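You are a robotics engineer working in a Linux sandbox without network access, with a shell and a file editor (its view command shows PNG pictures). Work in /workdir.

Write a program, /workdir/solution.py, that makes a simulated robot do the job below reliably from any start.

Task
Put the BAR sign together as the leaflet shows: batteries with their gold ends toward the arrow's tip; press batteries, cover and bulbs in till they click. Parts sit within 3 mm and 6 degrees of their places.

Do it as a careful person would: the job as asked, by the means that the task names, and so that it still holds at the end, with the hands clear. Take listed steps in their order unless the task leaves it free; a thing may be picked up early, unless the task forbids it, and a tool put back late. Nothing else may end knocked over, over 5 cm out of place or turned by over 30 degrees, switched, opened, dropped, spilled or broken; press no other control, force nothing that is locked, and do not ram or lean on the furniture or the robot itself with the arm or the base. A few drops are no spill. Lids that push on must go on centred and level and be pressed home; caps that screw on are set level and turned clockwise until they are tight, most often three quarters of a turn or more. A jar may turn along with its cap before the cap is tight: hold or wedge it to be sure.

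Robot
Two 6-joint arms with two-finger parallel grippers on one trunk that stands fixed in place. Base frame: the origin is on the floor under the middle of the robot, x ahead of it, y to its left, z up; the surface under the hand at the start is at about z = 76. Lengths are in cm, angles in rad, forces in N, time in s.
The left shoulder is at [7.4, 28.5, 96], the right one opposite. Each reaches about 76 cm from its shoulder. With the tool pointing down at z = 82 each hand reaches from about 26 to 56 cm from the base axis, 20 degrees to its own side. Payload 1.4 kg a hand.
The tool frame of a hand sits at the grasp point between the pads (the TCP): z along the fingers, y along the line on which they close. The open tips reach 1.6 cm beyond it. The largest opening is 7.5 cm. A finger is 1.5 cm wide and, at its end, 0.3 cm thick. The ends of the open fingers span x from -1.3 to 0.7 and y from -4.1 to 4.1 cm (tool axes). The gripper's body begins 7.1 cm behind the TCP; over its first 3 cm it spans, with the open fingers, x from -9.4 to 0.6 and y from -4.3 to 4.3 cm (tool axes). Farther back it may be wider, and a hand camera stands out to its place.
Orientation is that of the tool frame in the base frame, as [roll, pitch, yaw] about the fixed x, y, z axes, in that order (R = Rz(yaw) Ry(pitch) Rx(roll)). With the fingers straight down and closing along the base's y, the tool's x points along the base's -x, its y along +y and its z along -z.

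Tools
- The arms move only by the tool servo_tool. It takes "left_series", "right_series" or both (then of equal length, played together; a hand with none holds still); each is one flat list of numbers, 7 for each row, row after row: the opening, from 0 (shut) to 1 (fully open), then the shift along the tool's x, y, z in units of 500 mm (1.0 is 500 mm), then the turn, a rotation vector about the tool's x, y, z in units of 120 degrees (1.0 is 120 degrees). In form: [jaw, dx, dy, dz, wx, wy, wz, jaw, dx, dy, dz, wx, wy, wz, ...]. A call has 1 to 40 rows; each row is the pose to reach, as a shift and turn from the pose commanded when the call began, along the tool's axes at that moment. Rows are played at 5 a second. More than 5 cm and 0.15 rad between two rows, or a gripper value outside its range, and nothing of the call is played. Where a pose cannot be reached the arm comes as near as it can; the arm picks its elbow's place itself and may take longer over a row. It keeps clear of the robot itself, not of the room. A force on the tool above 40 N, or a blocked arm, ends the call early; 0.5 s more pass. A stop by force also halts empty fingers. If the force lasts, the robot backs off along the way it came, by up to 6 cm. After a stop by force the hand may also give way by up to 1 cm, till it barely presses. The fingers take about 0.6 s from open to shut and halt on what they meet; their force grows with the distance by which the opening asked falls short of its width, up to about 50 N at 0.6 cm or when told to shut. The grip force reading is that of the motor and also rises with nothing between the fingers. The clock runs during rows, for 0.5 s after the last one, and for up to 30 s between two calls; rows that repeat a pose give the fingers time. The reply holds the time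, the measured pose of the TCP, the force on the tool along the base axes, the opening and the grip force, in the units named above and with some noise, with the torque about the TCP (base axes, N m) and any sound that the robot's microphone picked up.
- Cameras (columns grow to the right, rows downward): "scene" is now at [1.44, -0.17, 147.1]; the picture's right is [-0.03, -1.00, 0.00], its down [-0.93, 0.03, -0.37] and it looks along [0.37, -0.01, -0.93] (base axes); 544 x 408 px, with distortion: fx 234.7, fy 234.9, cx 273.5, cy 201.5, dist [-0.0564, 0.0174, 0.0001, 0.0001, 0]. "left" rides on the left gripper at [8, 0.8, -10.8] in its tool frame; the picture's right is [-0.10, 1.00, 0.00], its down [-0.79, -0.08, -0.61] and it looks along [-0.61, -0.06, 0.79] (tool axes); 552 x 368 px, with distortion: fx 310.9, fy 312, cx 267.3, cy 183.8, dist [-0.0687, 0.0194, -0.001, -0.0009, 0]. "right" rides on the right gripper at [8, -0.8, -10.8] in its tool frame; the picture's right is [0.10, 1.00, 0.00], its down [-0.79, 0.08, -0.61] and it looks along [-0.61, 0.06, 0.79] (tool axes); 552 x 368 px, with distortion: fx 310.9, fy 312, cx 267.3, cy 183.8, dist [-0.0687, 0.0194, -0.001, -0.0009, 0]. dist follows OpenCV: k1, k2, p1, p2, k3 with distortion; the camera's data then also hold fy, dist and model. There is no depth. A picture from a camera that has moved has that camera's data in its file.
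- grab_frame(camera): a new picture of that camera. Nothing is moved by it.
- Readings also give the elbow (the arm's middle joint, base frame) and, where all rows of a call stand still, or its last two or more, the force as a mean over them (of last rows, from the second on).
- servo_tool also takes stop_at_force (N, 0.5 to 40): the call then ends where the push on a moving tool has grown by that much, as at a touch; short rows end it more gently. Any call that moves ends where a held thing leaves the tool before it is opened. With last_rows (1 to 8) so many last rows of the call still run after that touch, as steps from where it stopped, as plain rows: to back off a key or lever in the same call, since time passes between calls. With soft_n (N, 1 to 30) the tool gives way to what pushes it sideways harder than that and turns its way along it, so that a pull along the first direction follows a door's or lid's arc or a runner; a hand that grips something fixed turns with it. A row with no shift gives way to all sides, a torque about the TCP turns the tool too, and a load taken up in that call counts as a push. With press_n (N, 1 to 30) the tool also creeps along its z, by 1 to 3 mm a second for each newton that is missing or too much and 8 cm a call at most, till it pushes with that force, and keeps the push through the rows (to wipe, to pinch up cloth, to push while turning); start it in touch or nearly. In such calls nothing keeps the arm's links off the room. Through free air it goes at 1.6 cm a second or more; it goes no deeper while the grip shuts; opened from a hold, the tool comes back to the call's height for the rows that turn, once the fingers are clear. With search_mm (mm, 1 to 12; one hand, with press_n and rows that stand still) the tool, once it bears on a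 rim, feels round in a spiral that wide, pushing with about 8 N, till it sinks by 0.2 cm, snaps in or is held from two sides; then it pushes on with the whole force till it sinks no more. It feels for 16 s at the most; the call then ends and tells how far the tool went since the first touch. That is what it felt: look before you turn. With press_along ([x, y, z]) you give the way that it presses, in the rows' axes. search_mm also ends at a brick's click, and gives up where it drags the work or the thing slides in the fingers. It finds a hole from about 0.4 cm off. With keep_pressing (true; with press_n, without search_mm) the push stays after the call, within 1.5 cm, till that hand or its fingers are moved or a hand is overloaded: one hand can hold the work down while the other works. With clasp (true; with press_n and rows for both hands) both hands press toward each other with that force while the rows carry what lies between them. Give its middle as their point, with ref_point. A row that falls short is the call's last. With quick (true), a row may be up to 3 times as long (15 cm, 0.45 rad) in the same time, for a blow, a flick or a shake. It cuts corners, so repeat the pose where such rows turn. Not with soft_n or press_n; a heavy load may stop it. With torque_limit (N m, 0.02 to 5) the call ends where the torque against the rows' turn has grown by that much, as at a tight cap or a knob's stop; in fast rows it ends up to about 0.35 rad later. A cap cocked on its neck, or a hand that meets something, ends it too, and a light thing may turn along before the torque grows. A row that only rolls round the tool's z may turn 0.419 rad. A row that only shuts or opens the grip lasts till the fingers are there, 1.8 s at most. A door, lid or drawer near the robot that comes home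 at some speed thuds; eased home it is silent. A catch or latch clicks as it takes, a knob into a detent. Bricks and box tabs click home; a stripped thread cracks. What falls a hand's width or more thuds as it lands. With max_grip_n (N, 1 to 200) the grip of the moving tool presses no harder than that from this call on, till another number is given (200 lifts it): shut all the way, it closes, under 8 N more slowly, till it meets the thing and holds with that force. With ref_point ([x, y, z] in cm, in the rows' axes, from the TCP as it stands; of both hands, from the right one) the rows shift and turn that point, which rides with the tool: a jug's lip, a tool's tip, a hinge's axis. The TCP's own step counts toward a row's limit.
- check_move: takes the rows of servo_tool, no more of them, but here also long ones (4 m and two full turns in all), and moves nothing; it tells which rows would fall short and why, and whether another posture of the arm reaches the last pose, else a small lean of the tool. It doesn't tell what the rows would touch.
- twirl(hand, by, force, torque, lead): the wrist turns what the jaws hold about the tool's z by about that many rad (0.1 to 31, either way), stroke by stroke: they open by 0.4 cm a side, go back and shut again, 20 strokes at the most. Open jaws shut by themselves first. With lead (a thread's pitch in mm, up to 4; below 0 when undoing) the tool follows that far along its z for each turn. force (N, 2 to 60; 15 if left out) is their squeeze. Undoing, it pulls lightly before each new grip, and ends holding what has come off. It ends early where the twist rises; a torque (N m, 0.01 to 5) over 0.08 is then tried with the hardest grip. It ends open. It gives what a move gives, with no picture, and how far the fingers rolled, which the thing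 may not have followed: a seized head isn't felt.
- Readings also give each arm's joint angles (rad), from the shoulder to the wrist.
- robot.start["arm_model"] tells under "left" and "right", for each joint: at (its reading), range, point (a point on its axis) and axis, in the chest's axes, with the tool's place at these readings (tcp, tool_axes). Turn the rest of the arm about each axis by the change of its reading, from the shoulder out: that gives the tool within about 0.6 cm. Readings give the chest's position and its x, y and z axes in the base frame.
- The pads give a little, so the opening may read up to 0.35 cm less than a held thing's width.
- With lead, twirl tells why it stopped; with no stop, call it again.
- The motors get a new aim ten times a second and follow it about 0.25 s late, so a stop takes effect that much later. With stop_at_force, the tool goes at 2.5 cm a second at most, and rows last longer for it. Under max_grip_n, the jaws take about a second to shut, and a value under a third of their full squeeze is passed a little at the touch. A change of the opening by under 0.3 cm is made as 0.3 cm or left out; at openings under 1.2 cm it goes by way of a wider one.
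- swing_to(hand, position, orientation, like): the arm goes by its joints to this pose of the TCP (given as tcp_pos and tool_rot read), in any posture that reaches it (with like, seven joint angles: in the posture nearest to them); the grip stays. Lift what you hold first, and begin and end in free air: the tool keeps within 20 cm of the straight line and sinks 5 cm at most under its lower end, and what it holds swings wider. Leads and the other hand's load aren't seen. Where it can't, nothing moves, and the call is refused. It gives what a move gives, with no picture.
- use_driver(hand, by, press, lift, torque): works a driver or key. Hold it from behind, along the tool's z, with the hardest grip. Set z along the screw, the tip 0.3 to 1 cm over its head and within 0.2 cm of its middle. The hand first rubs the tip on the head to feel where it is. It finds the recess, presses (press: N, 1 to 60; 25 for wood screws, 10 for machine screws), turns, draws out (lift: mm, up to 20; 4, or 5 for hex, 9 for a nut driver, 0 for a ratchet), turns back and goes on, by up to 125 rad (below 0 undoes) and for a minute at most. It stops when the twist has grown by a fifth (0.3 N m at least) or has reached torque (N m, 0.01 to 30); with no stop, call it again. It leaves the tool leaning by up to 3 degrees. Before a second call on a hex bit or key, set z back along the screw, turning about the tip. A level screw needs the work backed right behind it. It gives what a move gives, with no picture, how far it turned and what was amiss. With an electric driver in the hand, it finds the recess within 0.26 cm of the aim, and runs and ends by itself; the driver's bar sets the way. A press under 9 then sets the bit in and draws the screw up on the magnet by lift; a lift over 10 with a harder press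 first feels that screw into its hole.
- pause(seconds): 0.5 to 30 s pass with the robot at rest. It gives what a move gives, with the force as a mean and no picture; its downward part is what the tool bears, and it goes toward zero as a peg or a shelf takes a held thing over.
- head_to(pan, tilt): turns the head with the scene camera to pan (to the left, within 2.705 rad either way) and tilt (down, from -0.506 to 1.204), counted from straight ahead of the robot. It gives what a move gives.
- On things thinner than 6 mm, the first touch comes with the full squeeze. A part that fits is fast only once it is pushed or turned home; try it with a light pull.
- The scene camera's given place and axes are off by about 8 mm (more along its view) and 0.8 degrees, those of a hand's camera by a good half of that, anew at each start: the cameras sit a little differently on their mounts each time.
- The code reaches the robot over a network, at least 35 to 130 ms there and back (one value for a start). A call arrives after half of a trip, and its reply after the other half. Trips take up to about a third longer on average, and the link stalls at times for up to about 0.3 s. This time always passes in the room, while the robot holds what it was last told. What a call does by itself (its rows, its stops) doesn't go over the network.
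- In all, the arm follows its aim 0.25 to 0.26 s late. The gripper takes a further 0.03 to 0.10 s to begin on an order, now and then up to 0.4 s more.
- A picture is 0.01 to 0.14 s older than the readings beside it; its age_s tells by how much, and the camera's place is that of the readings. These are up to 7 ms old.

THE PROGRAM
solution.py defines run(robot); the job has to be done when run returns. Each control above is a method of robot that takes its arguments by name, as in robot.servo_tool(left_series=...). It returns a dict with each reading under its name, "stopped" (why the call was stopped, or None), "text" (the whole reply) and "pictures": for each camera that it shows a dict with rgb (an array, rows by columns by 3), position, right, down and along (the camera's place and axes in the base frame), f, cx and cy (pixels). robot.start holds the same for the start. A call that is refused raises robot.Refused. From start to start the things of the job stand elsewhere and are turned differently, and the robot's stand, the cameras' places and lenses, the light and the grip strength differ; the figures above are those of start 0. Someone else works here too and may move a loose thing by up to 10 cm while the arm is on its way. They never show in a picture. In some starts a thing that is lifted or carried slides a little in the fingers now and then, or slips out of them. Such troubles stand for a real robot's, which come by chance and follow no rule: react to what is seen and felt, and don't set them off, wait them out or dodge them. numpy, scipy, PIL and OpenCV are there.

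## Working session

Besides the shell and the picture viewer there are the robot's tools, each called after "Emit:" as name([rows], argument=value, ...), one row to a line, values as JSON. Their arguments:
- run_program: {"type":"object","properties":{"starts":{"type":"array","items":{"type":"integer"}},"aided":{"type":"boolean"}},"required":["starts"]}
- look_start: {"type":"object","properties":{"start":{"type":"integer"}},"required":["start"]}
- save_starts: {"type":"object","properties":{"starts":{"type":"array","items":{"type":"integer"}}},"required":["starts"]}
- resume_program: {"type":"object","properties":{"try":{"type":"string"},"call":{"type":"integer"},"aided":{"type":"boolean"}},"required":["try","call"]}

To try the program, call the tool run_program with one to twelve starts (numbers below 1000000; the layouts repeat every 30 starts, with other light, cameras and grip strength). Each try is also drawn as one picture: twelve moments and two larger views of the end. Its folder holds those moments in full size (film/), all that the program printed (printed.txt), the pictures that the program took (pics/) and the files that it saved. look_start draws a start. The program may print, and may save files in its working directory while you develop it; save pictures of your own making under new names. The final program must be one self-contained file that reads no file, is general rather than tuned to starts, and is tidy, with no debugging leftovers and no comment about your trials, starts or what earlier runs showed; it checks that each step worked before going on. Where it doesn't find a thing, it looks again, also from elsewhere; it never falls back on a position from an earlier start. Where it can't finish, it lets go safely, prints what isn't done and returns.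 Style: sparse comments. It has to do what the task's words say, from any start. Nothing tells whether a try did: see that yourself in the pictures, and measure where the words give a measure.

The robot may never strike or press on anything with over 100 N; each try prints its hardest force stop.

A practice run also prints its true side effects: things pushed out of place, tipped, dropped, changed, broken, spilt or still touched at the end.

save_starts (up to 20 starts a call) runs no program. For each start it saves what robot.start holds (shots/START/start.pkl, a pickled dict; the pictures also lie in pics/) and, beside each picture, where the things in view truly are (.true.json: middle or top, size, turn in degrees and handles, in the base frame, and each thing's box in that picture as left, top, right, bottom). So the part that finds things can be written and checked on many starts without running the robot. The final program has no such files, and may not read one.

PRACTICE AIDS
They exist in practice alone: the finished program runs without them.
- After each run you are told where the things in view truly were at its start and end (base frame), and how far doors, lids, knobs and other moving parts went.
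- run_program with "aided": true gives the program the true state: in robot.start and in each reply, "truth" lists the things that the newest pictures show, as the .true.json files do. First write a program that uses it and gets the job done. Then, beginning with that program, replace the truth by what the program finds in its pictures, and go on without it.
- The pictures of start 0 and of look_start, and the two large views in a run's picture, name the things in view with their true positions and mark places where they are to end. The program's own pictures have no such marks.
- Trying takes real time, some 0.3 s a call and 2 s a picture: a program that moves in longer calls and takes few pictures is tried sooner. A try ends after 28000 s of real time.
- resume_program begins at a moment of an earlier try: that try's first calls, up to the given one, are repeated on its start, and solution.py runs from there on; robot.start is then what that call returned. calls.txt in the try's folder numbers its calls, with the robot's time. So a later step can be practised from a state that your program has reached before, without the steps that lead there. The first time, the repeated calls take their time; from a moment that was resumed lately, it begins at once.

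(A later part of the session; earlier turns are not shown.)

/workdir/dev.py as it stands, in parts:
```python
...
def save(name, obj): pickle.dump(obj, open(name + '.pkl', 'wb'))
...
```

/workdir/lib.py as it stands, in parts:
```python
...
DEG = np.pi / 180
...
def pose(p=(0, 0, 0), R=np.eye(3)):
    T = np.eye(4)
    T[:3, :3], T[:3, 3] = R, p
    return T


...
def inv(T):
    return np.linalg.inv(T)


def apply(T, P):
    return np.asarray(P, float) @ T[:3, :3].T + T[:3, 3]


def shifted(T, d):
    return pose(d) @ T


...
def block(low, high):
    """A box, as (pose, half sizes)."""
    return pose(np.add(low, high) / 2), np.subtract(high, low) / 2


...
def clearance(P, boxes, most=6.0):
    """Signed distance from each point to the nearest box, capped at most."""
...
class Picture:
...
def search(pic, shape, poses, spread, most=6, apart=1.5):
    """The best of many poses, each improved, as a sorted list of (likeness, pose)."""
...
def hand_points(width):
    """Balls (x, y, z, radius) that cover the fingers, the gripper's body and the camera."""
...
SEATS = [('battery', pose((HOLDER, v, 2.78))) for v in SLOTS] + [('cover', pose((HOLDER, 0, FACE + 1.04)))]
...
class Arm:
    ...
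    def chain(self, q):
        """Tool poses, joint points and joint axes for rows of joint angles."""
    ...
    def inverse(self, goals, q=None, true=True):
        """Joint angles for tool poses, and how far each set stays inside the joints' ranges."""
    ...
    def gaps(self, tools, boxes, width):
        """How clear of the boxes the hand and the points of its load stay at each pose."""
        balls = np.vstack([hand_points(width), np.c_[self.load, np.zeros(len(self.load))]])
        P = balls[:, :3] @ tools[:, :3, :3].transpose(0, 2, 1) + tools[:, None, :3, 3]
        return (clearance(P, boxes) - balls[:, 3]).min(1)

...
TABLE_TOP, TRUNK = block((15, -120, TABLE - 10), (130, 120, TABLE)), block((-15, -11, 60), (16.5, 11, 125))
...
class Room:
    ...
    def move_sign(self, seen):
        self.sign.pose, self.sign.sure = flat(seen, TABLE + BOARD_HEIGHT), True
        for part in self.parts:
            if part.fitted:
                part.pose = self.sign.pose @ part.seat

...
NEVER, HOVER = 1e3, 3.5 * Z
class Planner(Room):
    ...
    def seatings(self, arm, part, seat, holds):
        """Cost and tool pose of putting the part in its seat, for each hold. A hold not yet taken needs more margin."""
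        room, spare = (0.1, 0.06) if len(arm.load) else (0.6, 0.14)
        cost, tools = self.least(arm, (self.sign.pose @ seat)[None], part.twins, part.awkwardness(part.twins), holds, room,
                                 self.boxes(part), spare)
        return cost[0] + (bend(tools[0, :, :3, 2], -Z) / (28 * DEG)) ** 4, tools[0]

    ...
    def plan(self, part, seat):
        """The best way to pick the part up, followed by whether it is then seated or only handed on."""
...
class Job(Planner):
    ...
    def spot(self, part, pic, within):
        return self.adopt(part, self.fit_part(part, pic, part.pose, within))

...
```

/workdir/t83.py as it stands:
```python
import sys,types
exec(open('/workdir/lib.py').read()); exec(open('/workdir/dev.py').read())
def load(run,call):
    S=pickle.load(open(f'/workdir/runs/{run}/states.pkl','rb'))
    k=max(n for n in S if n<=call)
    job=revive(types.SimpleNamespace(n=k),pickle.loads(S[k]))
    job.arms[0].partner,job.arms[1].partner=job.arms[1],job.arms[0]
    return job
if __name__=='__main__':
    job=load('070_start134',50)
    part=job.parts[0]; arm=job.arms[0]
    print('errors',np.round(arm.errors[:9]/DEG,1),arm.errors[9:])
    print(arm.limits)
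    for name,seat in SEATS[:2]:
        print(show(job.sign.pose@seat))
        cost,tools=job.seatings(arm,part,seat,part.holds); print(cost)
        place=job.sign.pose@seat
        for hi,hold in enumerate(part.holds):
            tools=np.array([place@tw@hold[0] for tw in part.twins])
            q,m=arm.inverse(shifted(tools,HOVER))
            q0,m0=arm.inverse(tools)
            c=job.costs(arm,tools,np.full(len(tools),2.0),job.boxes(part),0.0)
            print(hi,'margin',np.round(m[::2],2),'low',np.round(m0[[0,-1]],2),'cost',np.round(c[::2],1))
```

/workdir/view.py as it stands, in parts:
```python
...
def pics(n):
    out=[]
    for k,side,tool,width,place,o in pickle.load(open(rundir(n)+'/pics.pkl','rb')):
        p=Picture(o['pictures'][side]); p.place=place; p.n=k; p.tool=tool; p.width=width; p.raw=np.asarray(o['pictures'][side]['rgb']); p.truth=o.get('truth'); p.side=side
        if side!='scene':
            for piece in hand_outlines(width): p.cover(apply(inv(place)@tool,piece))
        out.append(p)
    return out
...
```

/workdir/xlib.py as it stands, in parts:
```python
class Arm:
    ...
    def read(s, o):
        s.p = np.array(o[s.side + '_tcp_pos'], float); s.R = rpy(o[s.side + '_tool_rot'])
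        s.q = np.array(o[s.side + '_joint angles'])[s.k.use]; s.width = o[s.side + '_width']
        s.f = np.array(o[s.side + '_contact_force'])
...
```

```bash
cd /workdir && cat > t84.py <<'EOF'
import re
exec(open('/workdir/t83.py').read().split("if __name__")[0])
job=load('R068_start133',286)
C=pickle.load(open('runs/071_start133/checks.pkl','rb'))
D=[]
for side,qs,text in C:
    arm=job.arms[side=='right']
    m=re.search(r'\(row (\d+): ([^;]*)',text)
    if not m: D.append((side,qs[-1],'ok')); continue
    k=int(m.group(1))-5
    if k<0: print('early',text[:150]); continue
    D.append((side,qs[k],m.group(2)))
D.sort(key=lambda d:(d[2],d[1][0]*(1 if d[0]=='left' else -1)))
for side,q,why in D:
    arm=job.arms[side=='right']; T,P,A=arm.chain(q[None]); s=np.array([1,arm.outward,1])
    print(side[0],why[-12:],np.round(q*[arm.outward,1,1,1,arm.outward,arm.outward],2),'elbow',np.round(P[0,2]*s),'w1',np.round(P[0,3]*s),'w2',np.round(P[0,4]*s),'tcp',np.round(T[0,:3,3]*s))
part=[p for p in job.loose if p.pose is not None and p.fallen][0]
way=job.plan(part,SEATS[6][1]); arm=way[1]; q=arm.inverse(shifted(way[3],HOVER)[None])[0]; print('plan',q,arm.chain(q)[1][0])
EOF
python3 t84.py > o1.txt; awk 'NR%2==0' o1.txt | head -100; tail -7 o1.txt
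```

```text
l he shoulder) [ 1.26  0.35  1.67  0.9   1.36 -1.88] elbow [  9.  20. 121.] w1 [ 17.  -4. 116.] w2 [ 19.  -9. 109.] tcp [ 20. -10.  92.]
r ok [-1.57  0.5   1.47  0.84 -1.65  0.38] elbow [  6.  15. 119.] w1 [  6. -10. 115.] w2 [  6. -16. 109.] tcp [  9. -13.  91.]
r ok [-1.51  0.44  1.56  0.86 -1.85 -1.59] elbow [  7.  17. 120.] w1 [  8.  -8. 115.] w2 [  9. -14. 109.] tcp [  9. -15.  92.]
r ok [-1.47  0.4   1.61  0.94 -1.54 -0.12] elbow [  7.  18. 120.] w1 [ 10.  -7. 115.] w2 [ 10. -12. 109.] tcp [ 9. -7. 91.]
r ok [-1.44  0.42  1.68  0.9  -1.18  1.42] elbow [  8.  17. 120.] w1 [ 11.  -7. 113.] w2 [ 11. -12. 106.] tcp [  9. -10.  89.]
r ok [-1.31  0.16  1.96  0.86 -1.31 -0.37] elbow [  8.  24. 122.] w1 [ 14.   1. 114.] w2 [ 15.  -4. 108.] tcp [ 8. -0. 91.]
l ok [1.09 0.03 2.44 0.06 0.85 0.71] elbow [  7.  28. 122.] w1 [ 16.  10. 107.] w2 [ 20.   3. 103.] tcp [ 8. -3. 90.]
l ok [ 1.46  0.51  1.47  1.04  1.39 -0.31] elbow [  8.  15. 119.] w1 [ 10. -10. 115.] w2 [ 11. -14. 108.] tcp [ 9. -9. 90.]
l ok [ 1.49  0.68  1.18  1.26  1.55 -0.  ] elbow [  7.  11. 116.] w1 [  9. -14. 115.] w2 [ 10. -18. 108.] tcp [  9. -10.  91.]
l ok [1.52 0.45 1.58 0.88 1.68 0.23] elbow [  7.  17. 120.] w1 [  8.  -8. 114.] w2 [  8. -14. 108.] tcp [ 9. -9. 90.]
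l ok [1.62 0.51 1.55 0.86 2.13 1.56] elbow [  5.  15. 119.] w1 [  4.  -9. 113.] w2 [  4. -15. 106.] tcp [  9. -15.  89.]
l ok [1.62 0.66 1.27 1.01 1.98 0.29] elbow [  5.  12. 117.] w1 [  4. -13. 114.] w2 [  3. -19. 107.] tcp [  9. -14.  90.]
l this posture [ 1.19  0.63  1.3   0.96  1.3  -1.92] elbow [ 13.  14. 117.] w1 [ 22. -10. 114.] w2 [ 24. -15. 108.] tcp [ 24. -17.  91.]
r he other arm [-1.38  0.76  1.24  0.42 -1.53 -0.98] elbow [ 10.  10. 115.] w1 [ 14. -14. 110.] w2 [ 16. -22. 107.] tcp [ 13. -29.  91.]
r he other arm [-1.37  0.97  1.03  0.46 -1.62 -0.96] elbow [ 11.   7. 111.] w1 [ 16. -18. 106.] w2 [ 17. -25. 103.] tcp [ 16. -31.  86.]
l he other arm [1.31 0.81 1.3  0.66 1.89 1.89] elbow [ 12.  10. 114.] w1 [ 18. -14. 107.] w2 [ 19. -20. 101.] tcp [ 22. -23.  84.]
l he other arm [1.4  0.78 1.31 0.23 1.83 0.67] elbow [ 10.  10. 115.] w1 [ 14. -14. 108.] w2 [ 15. -22. 106.] tcp [ 18. -29.  89.]
l he other arm [ 1.45  0.94  1.23  0.05  1.82 -1.26] elbow [  9.   7. 112.] w1 [ 11. -17. 103.] w2 [ 12. -25. 101.] tcp [ 21. -33.  88.]
r robot's body [-1.55  0.4   1.83  0.3  -1.44  1.58] elbow [  6.  18. 120.] w1 [  7.  -5. 110.] w2 [  7. -13. 106.] tcp [ 10. -20.  90.]
r robot's body [-1.42  1.02  0.75  1.15 -1.94 -0.39] elbow [ 10.   6. 110.] w1 [ 14. -19. 111.] w2 [ 14. -25. 105.] tcp [ 18. -20.  87.]
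r robot's body [-1.38  0.25  2.01  0.36 -1.63 -0.56] elbow [  8.  22. 122.] w1 [ 12.  -1. 111.] w2 [ 13.  -8. 106.] tcp [12. -9. 88.]
r robot's body [-1.36  0.85  1.73  0.29 -2.49  0.19] elbow [ 11.   9. 113.] w1 [15. -9. 96.] w2 [ 16. -15.  90.] tcp [28. -7. 79.]
r robot's body [-1.35  0.98  0.84  0.9  -1.05  0.6 ] elbow [ 11.   7. 111.] w1 [ 17. -18. 110.] w2 [ 18. -24. 105.] tcp [ 12. -25.  88.]
r robot's body [-1.33  0.43  2.13 -0.24 -1.81 -1.24] elbow [  9.  17. 120.] w1 [ 14.  -1. 103.] w2 [ 16.  -8. 101.] tcp [ 18. -17.  85.]
r robot's body [-1.32  1.    0.95  1.   -2.08 -1.39] elbow [ 12.   6. 110.] w1 [ 18. -18. 107.] w2 [ 19. -23. 100.] tcp [ 23. -20.  83.]
r robot's body [-1.32  1.07  1.12  0.29 -1.75 -0.22] elbow [ 12.   6. 109.] w1 [ 18. -17. 100.] w2 [ 20. -25.  96.] tcp [ 23. -28.  78.]
r robot's body [-1.32  0.87  1.39  0.09 -1.46 -1.26] elbow [ 12.   9. 113.] w1 [ 17. -13. 102.] w2 [ 19. -21. 100.] tcp [ 15. -30.  85.]
r robot's body [-1.31  0.93  1.2   0.16 -1.9  -1.07] elbow [ 12.   8. 112.] w1 [ 18. -16. 104.] w2 [ 20. -23. 102.] tcp [ 24. -31.  86.]
r robot's body [-1.3   0.    2.42 -0.08 -1.75 -1.12] elbow [  7.  28. 122.] w1 [ 12.   8. 108.] w2 [ 14.   0. 105.] tcp [15. -8. 89.]
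r robot's body [-1.3   0.33  2.03  0.31 -1.45  1.49] elbow [  9.  20. 121.] w1 [ 15.  -1. 108.] w2 [ 16.  -7. 103.] tcp [ 20. -11.  86.]
r robot's body [-1.3   1.02  1.16  0.43 -2.34 -1.68] elbow [ 13.   6. 110.] w1 [ 19. -16. 101.] w2 [ 21. -23.  96.] tcp [ 30. -25.  82.]
r robot's body [-1.29  0.67  1.32  0.95 -1.73 -1.69] elbow [ 11.  12. 117.] w1 [ 18. -11. 112.] w2 [ 19. -17. 106.] tcp [ 18. -17.  88.]
r robot's body [-1.28  0.28  1.97  0.65 -1.67  0.59] elbow [  9.  21. 121.] w1 [ 15.  -1. 111.] w2 [ 17.  -6. 104.] tcp [20. -2. 87.]
r robot's body [-1.27  1.23  0.67  0.99 -1.64 -1.3 ] elbow [ 14.   4. 105.] w1 [ 21. -20. 103.] w2 [ 23. -25.  96.] tcp [ 20. -25.  79.]
r robot's body [-1.26  0.69  1.47  0.78 -1.69 -0.27] elbow [ 12.  12. 116.] w1 [ 19. -10. 108.] w2 [ 21. -16. 101.] tcp [ 20. -11.  83.]
r robot's body [-1.26  1.11  1.01  0.82 -2.3  -1.62] elbow [ 14.   6. 108.] w1 [ 21. -17. 100.] w2 [ 23. -22.  94.] tcp [ 30. -19.  78.]
r robot's body [-1.24  1.23  0.57  0.99 -1.25  0.12] elbow [ 15.   5. 105.] w1 [ 23. -19. 105.] w2 [ 25. -25.  99.] tcp [ 19. -25.  82.]
r robot's body [-1.22  0.99  1.06  0.87 -1.3   0.96] elbow [ 14.   7. 110.] w1 [ 23. -16. 104.] w2 [ 24. -21.  98.] tcp [ 23. -19.  80.]
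r robot's body [-1.22  0.65  1.66  0.4  -1.49  1.58] elbow [ 12.  13. 117.] w1 [ 20.  -8. 105.] w2 [ 22. -14. 100.] tcp [ 26. -16.  83.]
r robot's body [-1.21  0.84  1.43  0.42 -1.22  0.51] elbow [ 14.  10. 114.] w1 [ 22. -11. 103.] w2 [ 24. -18.  98.] tcp [ 20. -19.  79.]
r robot's body [-1.21  0.62  1.46  1.05 -1.58  0.06] elbow [ 12.  14. 117.] w1 [ 21.  -9. 111.] w2 [ 22. -13. 103.] tcp [20. -5. 87.]
r robot's body [-1.21  0.3   2.43 -0.42 -1.63 -1.2 ] elbow [  9.  21. 121.] w1 [ 15.   7. 101.] w2 [18. -1. 99.] tcp [ 18. -10.  84.]
r robot's body [-1.2   0.49  1.68  0.69 -1.37  0.32] elbow [ 11.  17. 119.] w1 [ 20.  -5. 111.] w2 [ 22. -11. 105.] tcp [19. -8. 86.]
r robot's body [-1.19  0.34  2.42 -0.41 -1.58 -1.35] elbow [ 10.  20. 121.] w1 [ 16.   6. 100.] w2 [19. -1. 98.] tcp [ 18. -10.  83.]
r robot's body [-1.18 -0.29  2.71  0.03 -1.86 -1.41] elbow [  4.  35. 121.] w1 [ 12.  16. 107.] w2 [ 15.   9. 104.] tcp [18.  2. 87.]
r robot's body [-1.16  0.65  1.5   0.61 -0.75  0.16] elbow [ 13.  14. 117.] w1 [ 23.  -8. 109.] w2 [ 25. -14. 103.] tcp [ 13. -16.  89.]
r robot's body [-1.16  0.92  1.49  0.01 -1.02  1.45] elbow [ 15.   9. 112.] w1 [ 24. -10.  98.] w2 [ 27. -17.  95.] tcp [ 25. -26.  79.]
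r robot's body [-1.15  0.5   2.    0.26 -1.59 -1.54] elbow [ 12.  17. 119.] w1 [ 20.  -1. 103.] w2 [23. -7. 98.] tcp [ 20. -11.  81.]
r robot's body [-1.14  0.73  1.88 -0.35 -1.9  -1.23] elbow [ 14.  12. 116.] w1 [22. -4. 98.] w2 [ 25. -11.  96.] tcp [ 30. -20.  81.]
r robot's body [-1.13  0.48  1.94  0.61 -2.52 -1.06] elbow [ 12.  17. 119.] w1 [ 21.  -1. 105.] w2 [23. -6. 98.] tcp [31.  3. 85.]
r robot's body [-1.1   0.27  2.    0.8  -1.64 -1.68] elbow [ 10.  22. 121.] w1 [ 20.   2. 110.] w2 [ 22.  -2. 103.] tcp [18. -2. 86.]
r robot's body [-1.1   0.18  2.48  0.02 -1.7  -1.25] elbow [  9.  24. 122.] w1 [ 17.   9. 103.] w2 [20.  3. 98.] tcp [19. -0. 80.]
r robot's body [-1.09  0.34  2.21 -0.2  -0.97 -0.7 ] elbow [ 11.  20. 121.] w1 [ 20.   4. 104.] w2 [ 23.  -3. 101.] tcp [ 14. -12.  88.]
r robot's body [-1.09  0.47  2.15  0.1  -2.23 -0.46] elbow [ 12.  18. 120.] w1 [ 21.   2. 101.] w2 [24. -4. 96.] tcp [31.  1. 80.]
r robot's body [-1.07  0.31  2.11  0.37 -0.9  -0.04] elbow [ 11.  21. 121.] w1 [ 21.   3. 107.] w2 [ 24.  -2. 101.] tcp [13. -4. 86.]
r robot's body [-1.05  0.81  1.66 -0.02 -1.14 -0.84] elbow [ 16.  12. 114.] w1 [26. -6. 99.] w2 [ 30. -12.  95.] tcp [ 23. -20.  80.]
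r robot's body [-1.05  0.29  2.    0.68 -1.45 -0.36] elbow [ 11.  22. 121.] w1 [ 22.   2. 110.] w2 [ 25.  -2. 103.] tcp [19.  1. 86.]
r robot's body [-0.98  0.31  2.23  0.36 -1.43 -0.1 ] elbow [ 12.  22. 121.] w1 [ 22.   6. 104.] w2 [25.  1. 98.] tcp [21.  3. 80.]
r robot's body [-0.91  0.53  2.15  0.07 -0.68  1.71] elbow [ 15.  18. 119.] w1 [ 25.   5. 100.] w2 [29. -0. 94.] tcp [23. -8. 80.]
r robot's body [-0.39  0.32  2.65 -0.44 -1.01 -0.79] elbow [ 15.  26. 121.] w1 [25. 22. 98.] w2 [32. 19. 94.] tcp [28.  8. 80.]
l robot's body [ 0.9   0.1   2.64 -0.14  1.48 -1.62] elbow [  9.  26. 122.] w1 [ 18.  15. 102.] w2 [23.  9. 98.] tcp [28.  6. 81.]
l robot's body [0.92 0.3  2.29 0.06 0.96 0.52] elbow [ 12.  22. 121.] w1 [ 23.   8. 104.] w2 [27.  3. 99.] tcp [17. -4. 84.]
l robot's body [ 0.97  0.17  2.71 -0.51  1.57 -1.13] elbow [ 10.  25. 122.] w1 [ 16.  15. 100.] w2 [21.  8. 97.] tcp [28.  4. 81.]
l robot's body [ 1.03  0.79  1.77 -0.26  1.18  0.86] elbow [ 17.  12. 115.] w1 [26. -4. 97.] w2 [ 31. -11.  95.] tcp [ 26. -21.  81.]
l robot's body [1.09 0.41 1.93 0.75 1.6  1.68] elbow [ 12.  19. 120.] w1 [ 22.  -1. 108.] w2 [ 24.  -4. 100.] tcp [19. -4. 83.]
l robot's body [ 1.1   0.46  2.06  0.15  1.1  -0.97] elbow [ 12.  18. 120.] w1 [ 21.   1. 103.] w2 [24. -5. 98.] tcp [21. -9. 81.]
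l robot's body [1.11 0.48 2.04 0.2  2.3  0.94] elbow [ 12.  17. 119.] w1 [ 21.   0. 103.] w2 [24. -6. 98.] tcp [32. -2. 82.]
l robot's body [ 1.11  0.68  1.51  0.46  0.89 -0.58] elbow [ 14.  13. 117.] w1 [ 25.  -8. 107.] w2 [ 28. -14. 103.] tcp [ 20. -18.  86.]
l robot's body [ 1.12  0.23  2.2   0.35  1.23 -1.56] elbow [  9.  23. 122.] w1 [ 18.   4. 107.] w2 [ 21.  -1. 101.] tcp [21. -4. 84.]
l robot's body [ 1.12  0.12  2.6  -0.44  1.76 -0.08] elbow [  8.  25. 122.] w1 [ 15.  11. 102.] w2 [ 19.   4. 100.] tcp [25. -1. 84.]
l robot's body [ 1.14  0.46  2.18 -0.22  2.25  0.65] elbow [ 12.  18. 120.] w1 [ 19.   2. 101.] w2 [22. -5. 98.] tcp [32. -5. 83.]
l robot's body [1.16 0.62 1.83 0.25 1.48 0.04] elbow [ 13.  14. 117.] w1 [ 21.  -5. 103.] w2 [ 24. -11.  98.] tcp [ 22. -11.  79.]
l robot's body [ 1.18  1.21  0.85  0.78  0.79 -1.85] elbow [ 16.   5. 105.] w1 [ 25. -17.  99.] w2 [ 28. -23.  93.] tcp [ 20. -28.  78.]
l robot's body [ 1.2   0.61  1.54  0.59  0.94 -1.33] elbow [ 12.  14. 118.] w1 [ 21.  -8. 109.] w2 [ 23. -14. 104.] tcp [ 18. -18.  87.]
l robot's body [ 1.21  0.23  2.23 -0.09  1.13  0.37] elbow [  9.  22. 122.] w1 [ 16.   4. 106.] w2 [ 19.  -4. 104.] tcp [ 12. -11.  88.]
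l robot's body [1.21 0.69 1.43 0.83 1.49 0.41] elbow [ 13.  12. 116.] w1 [ 21. -10. 109.] w2 [ 23. -15. 102.] tcp [ 18. -12.  85.]
l robot's body [1.22 0.56 1.72 0.54 2.49 1.29] elbow [ 12.  15. 118.] w1 [ 19.  -6. 107.] w2 [ 21. -12. 101.] tcp [31. -8. 87.]
l robot's body [1.22 0.85 1.3  0.91 1.58 0.74] elbow [ 13.   9. 113.] w1 [ 22. -13. 105.] w2 [ 23. -17.  98.] tcp [ 19. -13.  81.]
l robot's body [ 1.23  0.47  1.95  0.23  1.74 -0.03] elbow [ 11.  17. 120.] w1 [ 18.  -3. 105.] w2 [ 20.  -9. 101.] tcp [23. -9. 82.]
l robot's body [ 1.24  0.39  1.88  0.39  1.4  -0.72] elbow [ 10.  19. 120.] w1 [ 17.  -3. 109.] w2 [ 19.  -9. 104.] tcp [ 20. -11.  86.]
l robot's body [ 1.26  0.68  1.47  0.75  1.4  -1.07] elbow [ 12.  12. 116.] w1 [ 19. -10. 108.] w2 [ 21. -16. 102.] tcp [ 21. -14.  84.]
l robot's body [1.27 1.24 0.62 0.94 1.58 0.25] elbow [ 14.   4. 105.] w1 [ 21. -20. 103.] w2 [ 23. -26.  98.] tcp [ 22. -24.  79.]
l robot's body [1.27 0.84 1.2  0.92 1.7  0.19] elbow [ 12.   9. 114.] w1 [ 20. -14. 108.] w2 [ 21. -19. 101.] tcp [ 21. -14.  84.]
l robot's body [ 1.28  0.14  2.09  0.71  1.4  -1.79] elbow [  8.  25. 122.] w1 [ 14.   3. 112.] w2 [ 16.  -3. 106.] tcp [17. -3. 88.]
l robot's body [ 1.28  0.84  1.21  0.98  1.56 -0.51] elbow [ 12.   9. 114.] w1 [ 19. -14. 108.] w2 [ 20. -19. 101.] tcp [ 21. -13.  83.]
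l robot's body [1.3  0.41 1.75 0.83 1.88 0.34] elbow [  9.  18. 120.] w1 [ 16.  -5. 112.] w2 [ 17. -10. 105.] tcp [19. -3. 88.]
l robot's body [1.31 1.04 0.99 0.36 1.53 0.9 ] elbow [ 12.   6. 109.] w1 [ 19. -18. 104.] w2 [ 21. -25. 101.] tcp [ 19. -32.  84.]
l robot's body [ 1.31  0.77  1.29  0.86  1.41 -1.2 ] elbow [ 11.  10. 115.] w1 [ 17. -13. 109.] w2 [ 19. -19. 102.] tcp [ 20. -17.  84.]
l robot's body [ 1.32  0.72  1.72 -0.03  1.65  1.31] elbow [ 11.  11. 116.] w1 [ 16.  -9. 101.] w2 [ 18. -16.  98.] tcp [ 17. -24.  82.]
l robot's body [1.32 0.65 1.35 0.95 1.82 1.63] elbow [ 10.  12. 117.] w1 [ 16. -11. 112.] w2 [ 18. -17. 106.] tcp [ 17. -16.  88.]
l robot's body [ 1.35  0.76  1.84 -0.24  2.06 -0.53] elbow [ 10.  10. 115.] w1 [14. -7. 97.] w2 [ 16. -15.  95.] tcp [ 27. -17.  80.]
l robot's body [1.36 1.05 0.73 1.01 1.69 0.04] elbow [ 11.   6. 109.] w1 [ 16. -19. 110.] w2 [ 18. -25. 104.] tcp [ 19. -23.  86.]
l robot's body [ 1.37  0.95  1.22  0.12  1.52 -0.8 ] elbow [ 11.   7. 111.] w1 [ 16. -16. 103.] w2 [ 17. -24. 101.] tcp [ 21. -32.  85.]
l robot's body [ 1.4   0.88  1.56  0.31  2.44 -0.3 ] elbow [ 10.   8. 113.] w1 [ 13. -12.  98.] w2 [ 14. -19.  93.] tcp [ 27. -13.  81.]
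l robot's body [ 1.42  0.34  2.12 -0.2   1.59 -1.07] elbow [  8.  19. 121.] w1 [ 11.  -1. 105.] w2 [ 12.  -9. 104.] tcp [ 18. -17.  89.]
286  plan white bulb 16.7 right tilt 11 span 2.5 direct False
 [  7.7  -28.98  96.  ]
 [ 27.63 -16.93 106.13]
 [ 29.52 -15.55  95.46]]
286  plan white bulb 16.7 right tilt 11 span 2.5 direct False
plan [[ 0.54  0.14  2.35  0.43  1.51 -0.01]] [[  5.99 -30.01  91.91]
 [  7.7  -28.98  96.  ]
 [ 10.94 -27.02 122.13]
 [ 27.63 -16.93 106.13]
 [ 32.29 -14.12  99.74]
 [ 29.52 -15.55  95.46]]
```

```bash
cd /workdir && cat > t85.py <<'EOF'
import re
exec(open('/workdir/t83.py').read().split("if __name__")[0])
job=load('R068_start133',286)
part=[p for p in job.loose if p.pose is not None and p.fallen][0]
P=[p for p in pickle.load(open('runs/R068_start133/pics.pkl','rb')) if p[0]==286][0]
pic=Picture(P[5]['pictures'][P[1]]); pic.place=P[4]
job.spot(part,pic,3.5)
way=job.plan(part,SEATS[6][1]); arm=way[1]; q=arm.inverse(shifted(way[3],HOVER)[None])[0]; print('plan',q,'\n',arm.chain(q)[1][0],'\n',way[3], '\ncam',(arm.chain(q)[0][0]@arm.mount)[:3,3]); print('errors',arm.errors)
for n in (281,):
    j=load('R068_start133',n); a=j.arms[0]; print(n,a.q,a.chain(a.q[None])[1][0][2:5].ravel())
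# normal range in the plain runs
S0=pickle.load(open('shots/0/start.pkl','rb'))
import json
R=[]
for d in sorted(glob.glob('runs/06[18]_start*')+glob.glob('runs/059_start*')):
    for f in glob.glob(d+'/pics/*.json'):
        if 'true' in f or 'scene' in f or '/000' in f: continue
        j=json.load(open(f)); j['rgb']=np.zeros((4,4,3),'u1'); a=job.arms['right' in f]
        T=pose(j['position'],np.array([j['right'],j['down'],j['along']]).T)@inv(a.mount); R.append((a.side,T,d[-3:]))
out={}
for a in job.arms:
    Ts=np.array([r[1] for r in R if r[0]==a.side]); q,m=a.inverse(Ts,None,False); q=q[m>-0.5]; out[a.side]=q
    print(a.side,len(q),np.percentile(q[:,0]*a.outward,[50,90,99,99.9,100]))
save('normalq',out)
EOF
python3 t85.py
```

```text
286  spot white bulb 63/0.93 [ 27.64 -17.99  77.28] y-155 t77 
286  plan white bulb 15.0 left tilt 43 span 2.5 direct True
plan [[1.3  1.05 0.96 1.08 2.33 1.67]] 
 [[  6.01  29.99  91.91]
 [  6.54  28.07  96.  ]
 [ 12.73   5.96 109.04]
 [ 19.4  -17.84 104.07]
 [ 20.58 -22.03  96.91]
 [ 21.88 -17.73  94.11]] 
 [[ -0.67  -0.32   0.67  26.97]
 [ -0.31   0.94   0.15 -18.14]
 [ -0.68  -0.11  -0.73  78.01]
 [  0.     0.     0.     1.  ]] 
cam [ 15.7  -20.55  83.55]
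errors [ 0.   -0.    0.01 -0.02 -0.   -0.02 -0.01  0.    0.   -0.7  -1.03  0.66  0.  ]
281 [ 0.98  0.76  1.42  0.44  1.53 -0.04] [ 17.2   13.26 115.18  30.3   -6.31 106.16  34.27 -12.22 101.73]
left 2726 [0.31 0.87 1.01 1.04 1.06]
right 2350 [-0.32  0.17  0.72  0.9   0.92]
```

```bash
cd /workdir && cat > t86.py <<'EOF'
import re
exec(open('/workdir/t83.py').read().split("if __name__")[0])
job=load('R068_start133',286)
C=pickle.load(open('runs/071_start133/checks.pkl','rb'))
balls=hand_points(7.5)
rows=[]
for side,qs,text in C:
    arm=job.arms[side=='right']
    m=re.search(r'\(row (\d+): ([^;]*)',text)
    if not m or 'body' not in m.group(2): continue
    k=int(m.group(1))-5
    if k<1: continue
    q=(qs[k]+qs[k-1])/2
    T=arm.chain(q[None])[0][0]; P=apply(T,balls[:,:3])*(1,arm.outward,1)
    i=np.argmin(P[:,0]-balls[:,3])
    rows.append((q[0]*arm.outward,P[i],balls[i],T[:3,3]*(1,arm.outward,1),arm.chain(q[None])[1][0][2]*(1,arm.outward,1),clearance(P,[TRUNK])-balls[:,3]))
rows.sort(key=lambda r:r[1][1])
for r in rows[::2]: print('q0 %.2f'%r[0],'rear x %.1f'%(r[1][0]-r[2][3]),'y,z',np.round(r[1][1:]),'ball',np.round(r[2][[0,2]]),'trunk gap %.1f'%r[5].min())
EOF
python3 t86.py
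```

```text
q0 1.26 rear x 11.2 y,z [-28.  87.] ball [  8. -11.] trunk gap 3.4
q0 -1.42 rear x 9.0 y,z [-26.  99.] ball [ -7. -15.] trunk gap 3.4
q0 -1.30 rear x 14.8 y,z [-25.  91.] ball [ -7. -15.] trunk gap 3.4
q0 1.34 rear x 11.6 y,z [-23.  97.] ball [ -7. -15.] trunk gap 3.4
q0 1.28 rear x 8.6 y,z [-23.  90.] ball [  8. -11.] trunk gap 3.4
q0 -1.24 rear x 16.0 y,z [-23.  81.] ball [  8. -11.] trunk gap 3.4
q0 -1.29 rear x 5.5 y,z [-22.  92.] ball [  8. -11.] trunk gap 3.4
q0 -1.22 rear x 15.3 y,z [-22.  89.] ball [ 1. -6.] trunk gap 2.1
q0 1.30 rear x 11.8 y,z [-21.  94.] ball [-9. -8.] trunk gap 3.4
q0 -1.20 rear x 15.6 y,z [-21.  91.] ball [-9. -8.] trunk gap 3.4
q0 -1.28 rear x 13.5 y,z [-20.  92.] ball [-6. -6.] trunk gap -2.3
q0 -1.30 rear x 9.2 y,z [-20.  88.] ball [  8. -11.] trunk gap 3.3
q0 1.25 rear x 16.5 y,z [-19.  87.] ball [-6. -6.] trunk gap 3.4
q0 -1.14 rear x 18.1 y,z [-19.  86.] ball [-9. -8.] trunk gap 3.4
q0 1.10 rear x 17.1 y,z [-18.  80.] ball [1. 2.] trunk gap 3.4
q0 1.38 rear x 11.7 y,z [-18.  89.] ball [ -7. -15.] trunk gap -1.5
q0 -1.20 rear x 15.7 y,z [-18.  88.] ball [-6. -6.] trunk gap 3.4
q0 1.30 rear x 5.4 y,z [-17.  97.] ball [  8. -11.] trunk gap -2.1
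q0 1.29 rear x 11.4 y,z [-16.  94.] ball [-9. -8.] trunk gap 0.4
q0 -1.30 rear x 14.4 y,z [-16.  82.] ball [  8. -11.] trunk gap 2.5
q0 1.09 rear x 16.7 y,z [-16.  97.] ball [-6. -6.] trunk gap 1.0
q0 1.33 rear x 12.1 y,z [-16.  91.] ball [ -7. -15.] trunk gap -2.9
q0 1.19 rear x 15.0 y,z [-15.  89.] ball [ 1. -6.] trunk gap 0.6
q0 -1.31 rear x 11.4 y,z [-15.  97.] ball [ -7. -15.] trunk gap 0.5
q0 1.28 rear x 14.4 y,z [-15.  91.] ball [ -1. -15.] trunk gap -1.6
q0 -1.24 rear x 6.3 y,z [-15.  90.] ball [  8. -11.] trunk gap -1.0
q0 1.37 rear x 3.5 y,z [-14.  89.] ball [  8. -11.] trunk gap -4.0
q0 -1.30 rear x 14.0 y,z [-14.  84.] ball [  8. -11.] trunk gap 0.1
q0 1.18 rear x 13.0 y,z [-13.  98.] ball [-9. -8.] trunk gap -1.4
q0 -1.19 rear x 14.3 y,z [-13.  93.] ball [ 1. -6.] trunk gap 0.1
q0 -1.31 rear x 4.4 y,z [-12.  90.] ball [  8. -11.] trunk gap -5.2
q0 -1.52 rear x 1.6 y,z [-12.  95.] ball [-9. -8.] trunk gap -5.2
q0 1.14 rear x 14.2 y,z [-11.  94.] ball [-9. -8.] trunk gap -1.3
q0 1.34 rear x 9.9 y,z [-11. 101.] ball [ -7. -15.] trunk gap -5.2
q0 1.28 rear x 7.3 y,z [-10.  89.] ball [  8. -11.] trunk gap -3.8
q0 -1.03 rear x 14.9 y,z [-10.  88.] ball [  8. -11.] trunk gap -1.6
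q0 -1.13 rear x 8.9 y,z [-10.  91.] ball [  8. -11.] trunk gap -3.7
q0 1.20 rear x 16.0 y,z [-9. 86.] ball [  8. -11.] trunk gap -0.5
q0 1.34 rear x 8.2 y,z [-9. 96.] ball [-9. -8.] trunk gap -5.1
q0 1.26 rear x 11.4 y,z [-9. 93.] ball [-6. -6.] trunk gap -3.0
q0 -1.33 rear x 12.8 y,z [-8. 86.] ball [ -1. -15.] trunk gap -3.7
q0 1.20 rear x 14.8 y,z [-8. 90.] ball [ -7. -15.] trunk gap -1.7
q0 1.14 rear x 15.7 y,z [-7. 86.] ball [  8. -11.] trunk gap -0.8
q0 -1.12 rear x 15.2 y,z [-7. 86.] ball [  8. -11.] trunk gap -1.3
q0 -1.19 rear x 13.7 y,z [-6. 93.] ball [ 1. -6.] trunk gap -2.8
q0 1.08 rear x 14.4 y,z [-6. 89.] ball [-6. -6.] trunk gap -2.1
q0 1.25 rear x 13.2 y,z [-5. 93.] ball [  8. -11.] trunk gap -3.3
q0 -1.07 rear x 17.1 y,z [-5. 89.] ball [-9. -8.] trunk gap 0.6
q0 1.21 rear x 14.5 y,z [-5. 95.] ball [ -1. -15.] trunk gap -2.0
q0 -1.06 rear x 14.8 y,z [-5. 90.] ball [-6. -6.] trunk gap -1.7
q0 -1.19 rear x 5.1 y,z [-4. 89.] ball [  8. -11.] trunk gap -9.6
q0 1.19 rear x 10.9 y,z [-4. 95.] ball [  8. -11.] trunk gap -5.6
q0 -1.28 rear x 10.0 y,z [-3. 99.] ball [ -7. -15.] trunk gap -6.5
q0 -1.16 rear x 15.6 y,z [-3. 90.] ball [  8. -11.] trunk gap -0.9
q0 -1.24 rear x 11.6 y,z [-2. 93.] ball [  8. -11.] trunk gap -4.9
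q0 -1.08 rear x 16.6 y,z [-2. 92.] ball [ -7. -15.] trunk gap 0.1
q0 1.09 rear x 16.3 y,z [-1. 83.] ball [  8. -11.] trunk gap -0.2
q0 -0.89 rear x 17.9 y,z [-0. 89.] ball [-9. -8.] trunk gap 1.4
q0 -1.25 rear x 8.7 y,z [-0. 87.] ball [  8. -11.] trunk gap -7.8
q0 -1.36 rear x 3.1 y,z [ 1. 94.] ball [  8. -11.] trunk gap -12.2
q0 -1.03 rear x 15.5 y,z [ 1. 88.] ball [ 1. -6.] trunk gap -1.0
q0 1.09 rear x 14.3 y,z [ 1. 99.] ball [ -7. -15.] trunk gap -2.2
q0 1.26 rear x 8.7 y,z [ 2. 96.] ball [-9. -8.] trunk gap -7.8
q0 -1.11 rear x 15.7 y,z [ 2. 85.] ball [  8. -11.] trunk gap -0.8
q0 1.18 rear x 7.6 y,z [ 3. 91.] ball [  8. -11.] trunk gap -8.9
q0 -1.18 rear x 10.3 y,z [  3. 102.] ball [ -7. -15.] trunk gap -6.2
q0 -1.23 rear x 12.3 y,z [ 3. 91.] ball [ -1. -15.] trunk gap -4.2
q0 1.28 rear x 8.8 y,z [ 4. 96.] ball [  8. -11.] trunk gap -7.7
q0 -1.16 rear x 3.8 y,z [ 5. 93.] ball [  8. -11.] trunk gap -9.4
q0 1.10 rear x 13.4 y,z [ 6. 94.] ball [ -1. -15.] trunk gap -3.1
q0 1.30 rear x 7.8 y,z [  7. 100.] ball [ -1. -15.] trunk gap -7.0
q0 0.89 rear x 11.0 y,z [ 8. 92.] ball [  8. -11.] trunk gap -5.2
q0 -1.04 rear x 10.4 y,z [ 8. 98.] ball [  8. -11.] trunk gap -4.9
q0 -1.07 rear x 10.9 y,z [ 9. 92.] ball [  8. -11.] trunk gap -3.5
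q0 0.88 rear x 15.1 y,z [11. 93.] ball [ -7. -15.] trunk gap -1.4
q0 -0.96 rear x 13.1 y,z [12. 89.] ball [  8. -11.] trunk gap -1.1
q0 -0.37 rear x 15.9 y,z [15. 86.] ball [  8. -11.] trunk gap 1.1
```

```bash
cd /workdir && cat > t87.py <<'EOF'
import re
exec(open('/workdir/t83.py').read().split("if __name__")[0])
job=load('R068_start133',286)
C=pickle.load(open('runs/071_start133/checks.pkl','rb')); N=pickle.load(open('runs/R068_start133/normalq.pkl','rb')) if os.path.exists('runs/R068_start133/normalq.pkl') else pickle.load(open('normalq.pkl','rb'))
for top,front in ((88,16.5),(90,17),(92,17)):
    boxes=[TRUNK,block((-15,-38,60),(front,38,top))]
    G=[]
    for side,qs,text in C:
        arm=job.arms[side=='right']
        m=re.search(r'\(row (\d+): ([^;]*)',text)
        if not m or 'body' not in m.group(2): continue
        k=int(m.group(1))-5
        if k<1: continue
        G.append((arm.gaps(arm.chain(qs[k][None])[0],boxes,7.5)[0],qs[k][0],qs[k][1]))
    G=np.array(G); print(top,front,len(G),'missed',np.round(G[G[:,0]>0.5],2).tolist())
    for a in job.arms:
        g=a.gaps(a.chain(N[a.side])[0],boxes,7.5); print('  normal',a.side,np.percentile(g,[0,0.1,1]),'q0',np.percentile(N[a.side][:,0],[99,100]))
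print(job.arms[0].gaps(job.arms[0].chain(np.array([[1.3,1.05,.96,1.08,2.33,1.67]]))[0],boxes,4))
EOF
python3 t87.py; grep -n "def clearance" -A16 src/*.py
```

```text
88 16.5 154 missed [[0.71, 0.91, 0.53], [0.58, 1.16, 0.92]]
  normal left [-1.25 -1.    0.3 ] q0 [1.01 1.06]
  normal right [1.7  1.97 2.78] q0 [1.01 1.14]
90 17 154 missed []
  normal left [-1.25 -1.    0.27] q0 [1.01 1.06]
  normal right [1.2  1.47 2.28] q0 [1.01 1.14]
92 17 154 missed []
  normal left [-1.91 -1.24  0.27] q0 [1.01 1.06]
  normal right [1.2  1.47 2.28] q0 [1.01 1.14]
[-4.69]
src/a_geometry.py:103:def clearance(P, boxes, most=6.0):
src/a_geometry.py-104-    """Signed distance from each point to the nearest box, capped at most."""
src/a_geometry.py-105-    Q = P.reshape(-1, 3)
src/a_geometry.py-106-    best = np.full(len(Q), most)
src/a_geometry.py-107-    for B, half in boxes:
src/a_geometry.py-108-        near = np.arange(len(Q))
src/a_geometry.py-109-        for k, extent in list(enumerate(np.abs(B[:3, :3]) @ half + most))[::-1]:
src/a_geometry.py-110-            near = near[np.abs(Q[near, k] - B[k, 3]) < extent]
src/a_geometry.py-111-        d = np.abs((Q[near] - B[:3, 3]) @ B[:3, :3]) - half
src/a_geometry.py-112-        best[near] = np.minimum(best[near], norm(np.maximum(d, 0)) + np.minimum(d.max(-1), 0))
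src/a_geometry.py-113-    return best.reshape(P.shape[:-1])
src/a_geometry.py-114-
src/a_geometry.py-115-
src/a_geometry.py-116-def hidden(eye, P, boxes, own=False):
src/a_geometry.py-117-    """Which points lie behind a box, or a ball (a box of one size). A model's own boxes hide nothing close to them."""
src/a_geometry.py-118-    out = np.zeros(len(P), bool)
src/a_geometry.py-119-    for B, half in boxes:
```

```bash
cd /workdir && cat >> t87.py <<'EOF'
a=job.arms[0]; T=a.chain(N['left'])[0]; boxes=[block((-15,-38,60),(17,38,90))]; g=a.gaps(T,boxes,7.5); balls=hand_points(7.5)
for i in np.argsort(g)[:24:2]:
    P=apply(T[i],balls[:,:3]); k=np.argmin(clearance(P,boxes)-balls[:,3]); print(round(g[i],1),T[i,:3,3],'ball',P[k],balls[k],'q',N['left'][i])
for top,front in ((86,15),(88,15),(90,15),(88,15.5),(86,16.5)):
    boxes=[TRUNK,block((-15,-38,60),(front,38,top))]
    G=[]
    for side,qs,text in C:
        arm=job.arms[side=='right']
        m=re.search(r'\(row (\d+): ([^;]*)',text)
        if not m or 'body' not in m.group(2): continue
        k=int(m.group(1))-5
        if k<1: continue
        G.append(arm.gaps(arm.chain(qs[k][None])[0],boxes,7.5)[0])
    print(top,front,np.round(np.sort(G)[-12:],1),[round(a.gaps(a.chain(N[a.side])[0],boxes,7.5).min(),1) for a in job.arms])
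EOF
python3 t87.py | tail -17
```

```text
0.1 [26.   20.   82.05] ball [17.08 14.6  91.82] [  8.5   -0.85 -11.45   1.75] q [0.42 0.04 2.45 0.55 1.71 0.86]
0.2 [25.93 20.41 82.18] ball [17.07 14.87 91.92] [  8.5   -0.85 -11.45   1.75] q [0.41 0.03 2.46 0.56 1.72 0.86]
0.5 [32.15 -2.37 83.9 ] ball [19.23 -2.52 89.98] [  8.5   -0.85 -11.45   1.75] q [0.95 0.46 1.85 0.48 1.93 0.88]
0.6 [29.87 18.73 82.36] ball [19.08 15.11 90.99] [  8.5    0.85 -11.45   1.75] q [0.46 0.12 2.35 0.5  1.79 0.82]
1.0 [32.46 -1.9  83.51] ball [19.75 -1.49 90.02] [  8.5    0.85 -11.45   1.75] q [0.93 0.49 1.81 0.54 1.92 0.95]
1.2 [32.72 -2.17 83.18] ball [19.96 -1.76 89.59] [  8.5    0.85 -11.45   1.75] q [0.94 0.51 1.79 0.55 1.94 0.95]
1.5 [33.22  2.01 82.64] ball [20.29  2.42 88.71] [  8.5    0.85 -11.45   1.75] q [0.87 0.4  2.   0.39 1.92 0.88]
1.8 [33.48  1.26 82.84] ball [20.57  1.96 88.93] [  8.5    0.85 -11.45   1.75] q [0.87 0.41 1.97 0.39 1.91 0.87]
1.9 [33.71  3.17 82.78] ball [20.67  3.62 88.59] [  8.5    0.85 -11.45   1.75] q [0.86 0.41 1.98 0.43 1.98 0.81]
2.1 [33.79  3.45 82.83] ball [20.81  4.11 88.75] [  8.5    0.85 -11.45   1.75] q [0.85 0.4  1.99 0.42 1.96 0.78]
2.2 [32.7  -2.58 83.2 ] ball [20.82 -2.79 91.13] [  8.5   -0.85 -11.45   1.75] q [0.9  0.57 1.69 0.64 1.81 0.84]
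2.4 [32.77  1.95 83.36] ball [20.95  1.84 91.38] [  8.5   -0.85 -11.45   1.75] q [0.83 0.45 1.86 0.57 1.79 0.75]
86 15 [0.7 0.7 0.8 0.8 0.9 0.9 1.  1.  1.2 1.2 1.3 2.1] [np.float64(-1.2), np.float64(1.7)]
88 15 [0.3 0.4 0.5 0.5 0.6 0.6 0.7 0.7 1.  1.2 1.2 2.1] [np.float64(-1.2), np.float64(1.7)]
90 15 [0.1 0.2 0.3 0.4 0.5 0.5 0.6 0.7 1.  1.2 1.2 2.1] [np.float64(-1.2), np.float64(1.7)]
88 15.5 [0.  0.1 0.1 0.1 0.1 0.2 0.2 0.5 0.7 0.7 1.2 1.6] [np.float64(-1.2), np.float64(1.7)]
86 16.5 [-0.3 -0.2 -0.2 -0.2 -0.   0.1  0.2  0.5  0.6  0.6  0.7  0.7] [np.float64(-1.2), np.float64(1.7)]
```

```bash
cd /workdir && grep -n "ERROR_SPREAD =\|^PLAY\|^TRAIL\|STIFFNESS =" -A1 src/*.py | cut -c1-200; cat > t88.py <<'EOF'
exec(open('/workdir/t83.py').read().split("if __name__")[0])
from multiprocessing import Pool
def one(d):
    run=d.split('/')[-2]
    try:
        S=pickle.load(open(d,'rb'))
        for k in sorted(S):
            st=pickle.loads(S[k])
            if len(st['arms'][1]['sightings'])>=6: break
        else: return None
        return run,[a['errors'] for a in st['arms']],st['things'][-1]['pose'],st['things'][-2]['pose']
    except Exception as e: return None
with Pool(8) as p: R=[r for r in p.map(one,sorted(glob.glob('runs/*/states.pkl'))) if r and len(r[1][0])==13]
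seen={}
for r in R: seen[r[0].split('start')[-1]]=r
save('errs',seen); print(len(R),len(seen))
E=np.array([r[1] for r in seen.values()]).reshape(-1,13); print(np.round(E[:,:9].mean(0)/DEG,1),np.round(E[:,:9].std(0)/DEG,1),E[:,9:].mean(0),E[:,9:].std(0))
print(np.round(np.sort(E[:,3])/DEG,1))
EOF
python3 t88.py; nproc
```

```text
src/e_arm.py:5:ERROR_SPREAD = np.array([0.04] * 6 + [0.012] * 3 + [1.5] * 3 + [0.002])
src/e_arm.py:6:PLAY = np.array([0.0022, 0.0005, 0.0005, 0.0005, 0.001, 0.0005])
src/e_arm.py:7:TRAIL = np.array([0.0024, 0.006, 0.004, 0.004, 0.0034, 0.0032])
src/e_arm.py:8:STIFFNESS = np.array([6000, 7500, 6500, 1100, 1000, 1000])
src/e_arm.py-9-
114 70
[ 0.2 -0.6  0.7 -0.5  0.5 -0.3 -0.4 -0.1 -0.4] [0.8 0.6 0.8 2.4 1.3 2.2 0.3 0.2 0.4] [ 0.29 -0.2   0.25 -0.  ] [1.46 0.97 0.36 0.  ]
[-8.2 -7.8 -6.8 -6.7 -5.7 -5.4 -5.3 -4.7 -4.6 -4.2 -4.  -3.9 -3.7 -3.6 -3.6 -3.6 -3.4 -3.1 -3.1 -2.9 -2.9 -2.8 -2.7 -2.6 -2.6 -2.5 -2.4 -2.3 -2.3 -2.2 -2.1 -1.8 -1.8 -1.6 -1.6 -1.6 -1.6 -1.5 -1.5
 -1.5 -1.4 -1.3 -1.3 -1.3 -1.3 -1.2 -1.2 -1.2 -1.2 -1.1 -1.  -1.  -0.9 -0.9 -0.9 -0.9 -0.9 -0.9 -0.8 -0.8 -0.7 -0.6 -0.5 -0.5 -0.5 -0.5 -0.5 -0.5 -0.5 -0.5 -0.4 -0.4 -0.4 -0.3 -0.3 -0.2 -0.2 -0.2
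  0.1  0.1  0.2  0.2  0.3  0.4  0.4  0.4  0.4  0.5  0.5  0.5  0.5  0.6  0.6  0.7  0.7  0.7  0.7  0.7  0.7  0.8  0.8  0.8  0.9  0.9  0.9  1.   1.   1.1  1.2  1.2  1.3  1.3  1.3  1.5  1.5  1.5  1.5
  1.6  1.7  1.7  1.7  1.7  1.9  2.2  2.4  2.5  2.6  2.7  2.7  2.8  2.8  3.2  3.4  3.4  3.4  3.7  4.1  4.3  4.4  5.3]
2
```

```bash
cd /workdir && cat > t89.py <<'EOF'
exec(open('/workdir/t83.py').read().split("if __name__")[0])
from multiprocessing import Pool
seen=pickle.load(open('errs.pkl','rb'))
def one(item):
    key,(run,errs,sign,board),extra=item
    job=load('070_start134',31)
    dx=5*(sign[0,3]<58.5)+extra
    job.board.pose=shifted(board,dx*X)
    for a,e in zip(job.arms,errs): a.errors=e
    for p in job.parts: p.pose=p.seat=None
    job.move_sign(shifted(sign,dx*X))
    out=[]
    for name,seat in SEATS:
        part=[p for p in job.loose if p.name==name][0]
        out.append(min((job.seatings(a,part,seat,part.holds)[0]+[h[2] for h in part.holds]).min() for a in job.arms))
        part.seat=seat; part.pose=job.sign.pose@seat
    return key,round(errs[0][3]/DEG,1),np.round(job.sign.pose[:2,3],1),np.minimum(np.round(out),999).astype(int)
extra=float(sys.argv[1])
items=sorted(seen.items(),key=lambda kv:kv[1][1][0][3])[:int(sys.argv[2])]
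with Pool(2) as p:
    for r in p.map(one,[(k,v,extra) for k,v in items]): print(*r)
EOF
time python3 t89.py 0 24; python3 t89.py 1 10
```

```text
134 -8.2 [60.5 12.1] [16  7  4  5  7 10  9  7  2 19  6  5  3  1]
74 -7.8 [60.9  8.4] [13  7  4  5  7 10  9  7  2 19  7  5  3  1]
44 -6.8 [61.  10.2] [13  7  4  5  7 10  9  7  2 19  6  5  3  1]
104 -6.7 [61.2 11.4] [15  7  4  5  7 10  9  7  2 19  6  5  3  1]
17 -5.7 [59.1 14.9] [999   7   4   4   6   7   7   6   1  14   6   7   2   1]
77 -5.4 [60.1 15.3] [12  7  4  4  6  7  7  6  1 14  6  7  2  1]
14 -5.3 [60.1  9.8] [999   8   4   5   8  10  10   7   2  19   7   5   3   1]
47 -3.9 [59.7 14.9] [999   7   4   4   6   7   7   6   1  14   6   7   2   1]
24 -3.6 [58.9 14.9] [11  7  4  4  6  7  7  6  1 14  6  7  2  1]
11 -3.4 [61.3 21.5] [12  7  4  4  5  6  6  4  1 10  5  6  1  1]
41 -3.1 [61.4 20.6] [12  7  4  4  5  6  6  4  1 10  5  6  1  1]
8 -3.1 [59.8 10. ] [12  7  4  4  7  9  9  6  1 15  6  4  2  1]
67 -2.9 [61.9 10.8] [12  7  4  4  7  9  9  7  1 19  6  5  3  1]
2 -2.9 [61.5 13. ] [11  7  4  4  6  7  6  6  1 13  5  6  2  1]
7 -2.8 [61.  10.8] [12  7  4  4  7  9  9  7  1 19  6  5  3  1]
37 -2.7 [61.9  9.1] [12  7  4  4  7  9  9  7  1 19  6  5  3  1]
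38 -2.6 [62.4 10.1] [12  7  4  4  7  9  9  6  1 15  6  4  2  1]
46 -2.6 [60.6 19.4] [10  6  4  3  5  6  6  4  1  9  4  6  1  0]
32 -2.5 [60.1 14.7] [11  7  4  4  6  7  6  6  1 13  6  6  2  1]
71 -2.4 [61.3 19.3] [13  7  4  4  5  6  6  4  1 10  6  6  1  1]
62 -2.3 [61.3 15. ] [11  7  4  4  6  7  6  6  1 13  5  6  2  1]
35 -2.3 [60.3 10.8] [12  7  4  4  7  9  9  8  1 20  6  6  3  1]
76 -2.2 [62.2 21.3] [10  6  4  3  5  6  6  4  1  9  4  5  1  0]
26 -2.1 [60.6 20.3] [10  6  4  3  5  6  6  4  1  9  4  5  1  0]
134 -8.2 [61.5 12.1] [999   9   5   5   8  10  11   8   2  20   8   6   4   1]
74 -7.8 [61.9  8.4] [999   9   5   5   8  11  11   9   2  21   8   6   4   1]
44 -6.8 [62.  10.2] [999   9   5   5   8  11  11   8   2  20   8   6   4   1]
104 -6.7 [62.2 11.4] [999   9   5   5   8  11  11   8   2  20   8   6   4   1]
17 -5.7 [60.1 14.9] [999   9   4   4   7   8   9   7   1 999   7   9   2   1]
77 -5.4 [61.1 15.3] [999   9   4   4   7   8   9   7   1  16   7   9   2   1]
14 -5.3 [61.1  9.8] [999   9   5   5   8  11  11   8   2  20   9   6   4   1]
47 -3.9 [60.7 14.9] [999   9   4   4   7   8   9   7   1 999   7   9   2   1]
24 -3.6 [59.9 14.9] [999   8   4   4   7   8   9   6   1  15   6   8   2   1]
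11 -3.4 [62.3 21.5] [999   8   4   4   6   7   7   4   1  12   6   6   1   1]
real	0m13.417s
user	0m26.078s
sys	0m0.246s
```

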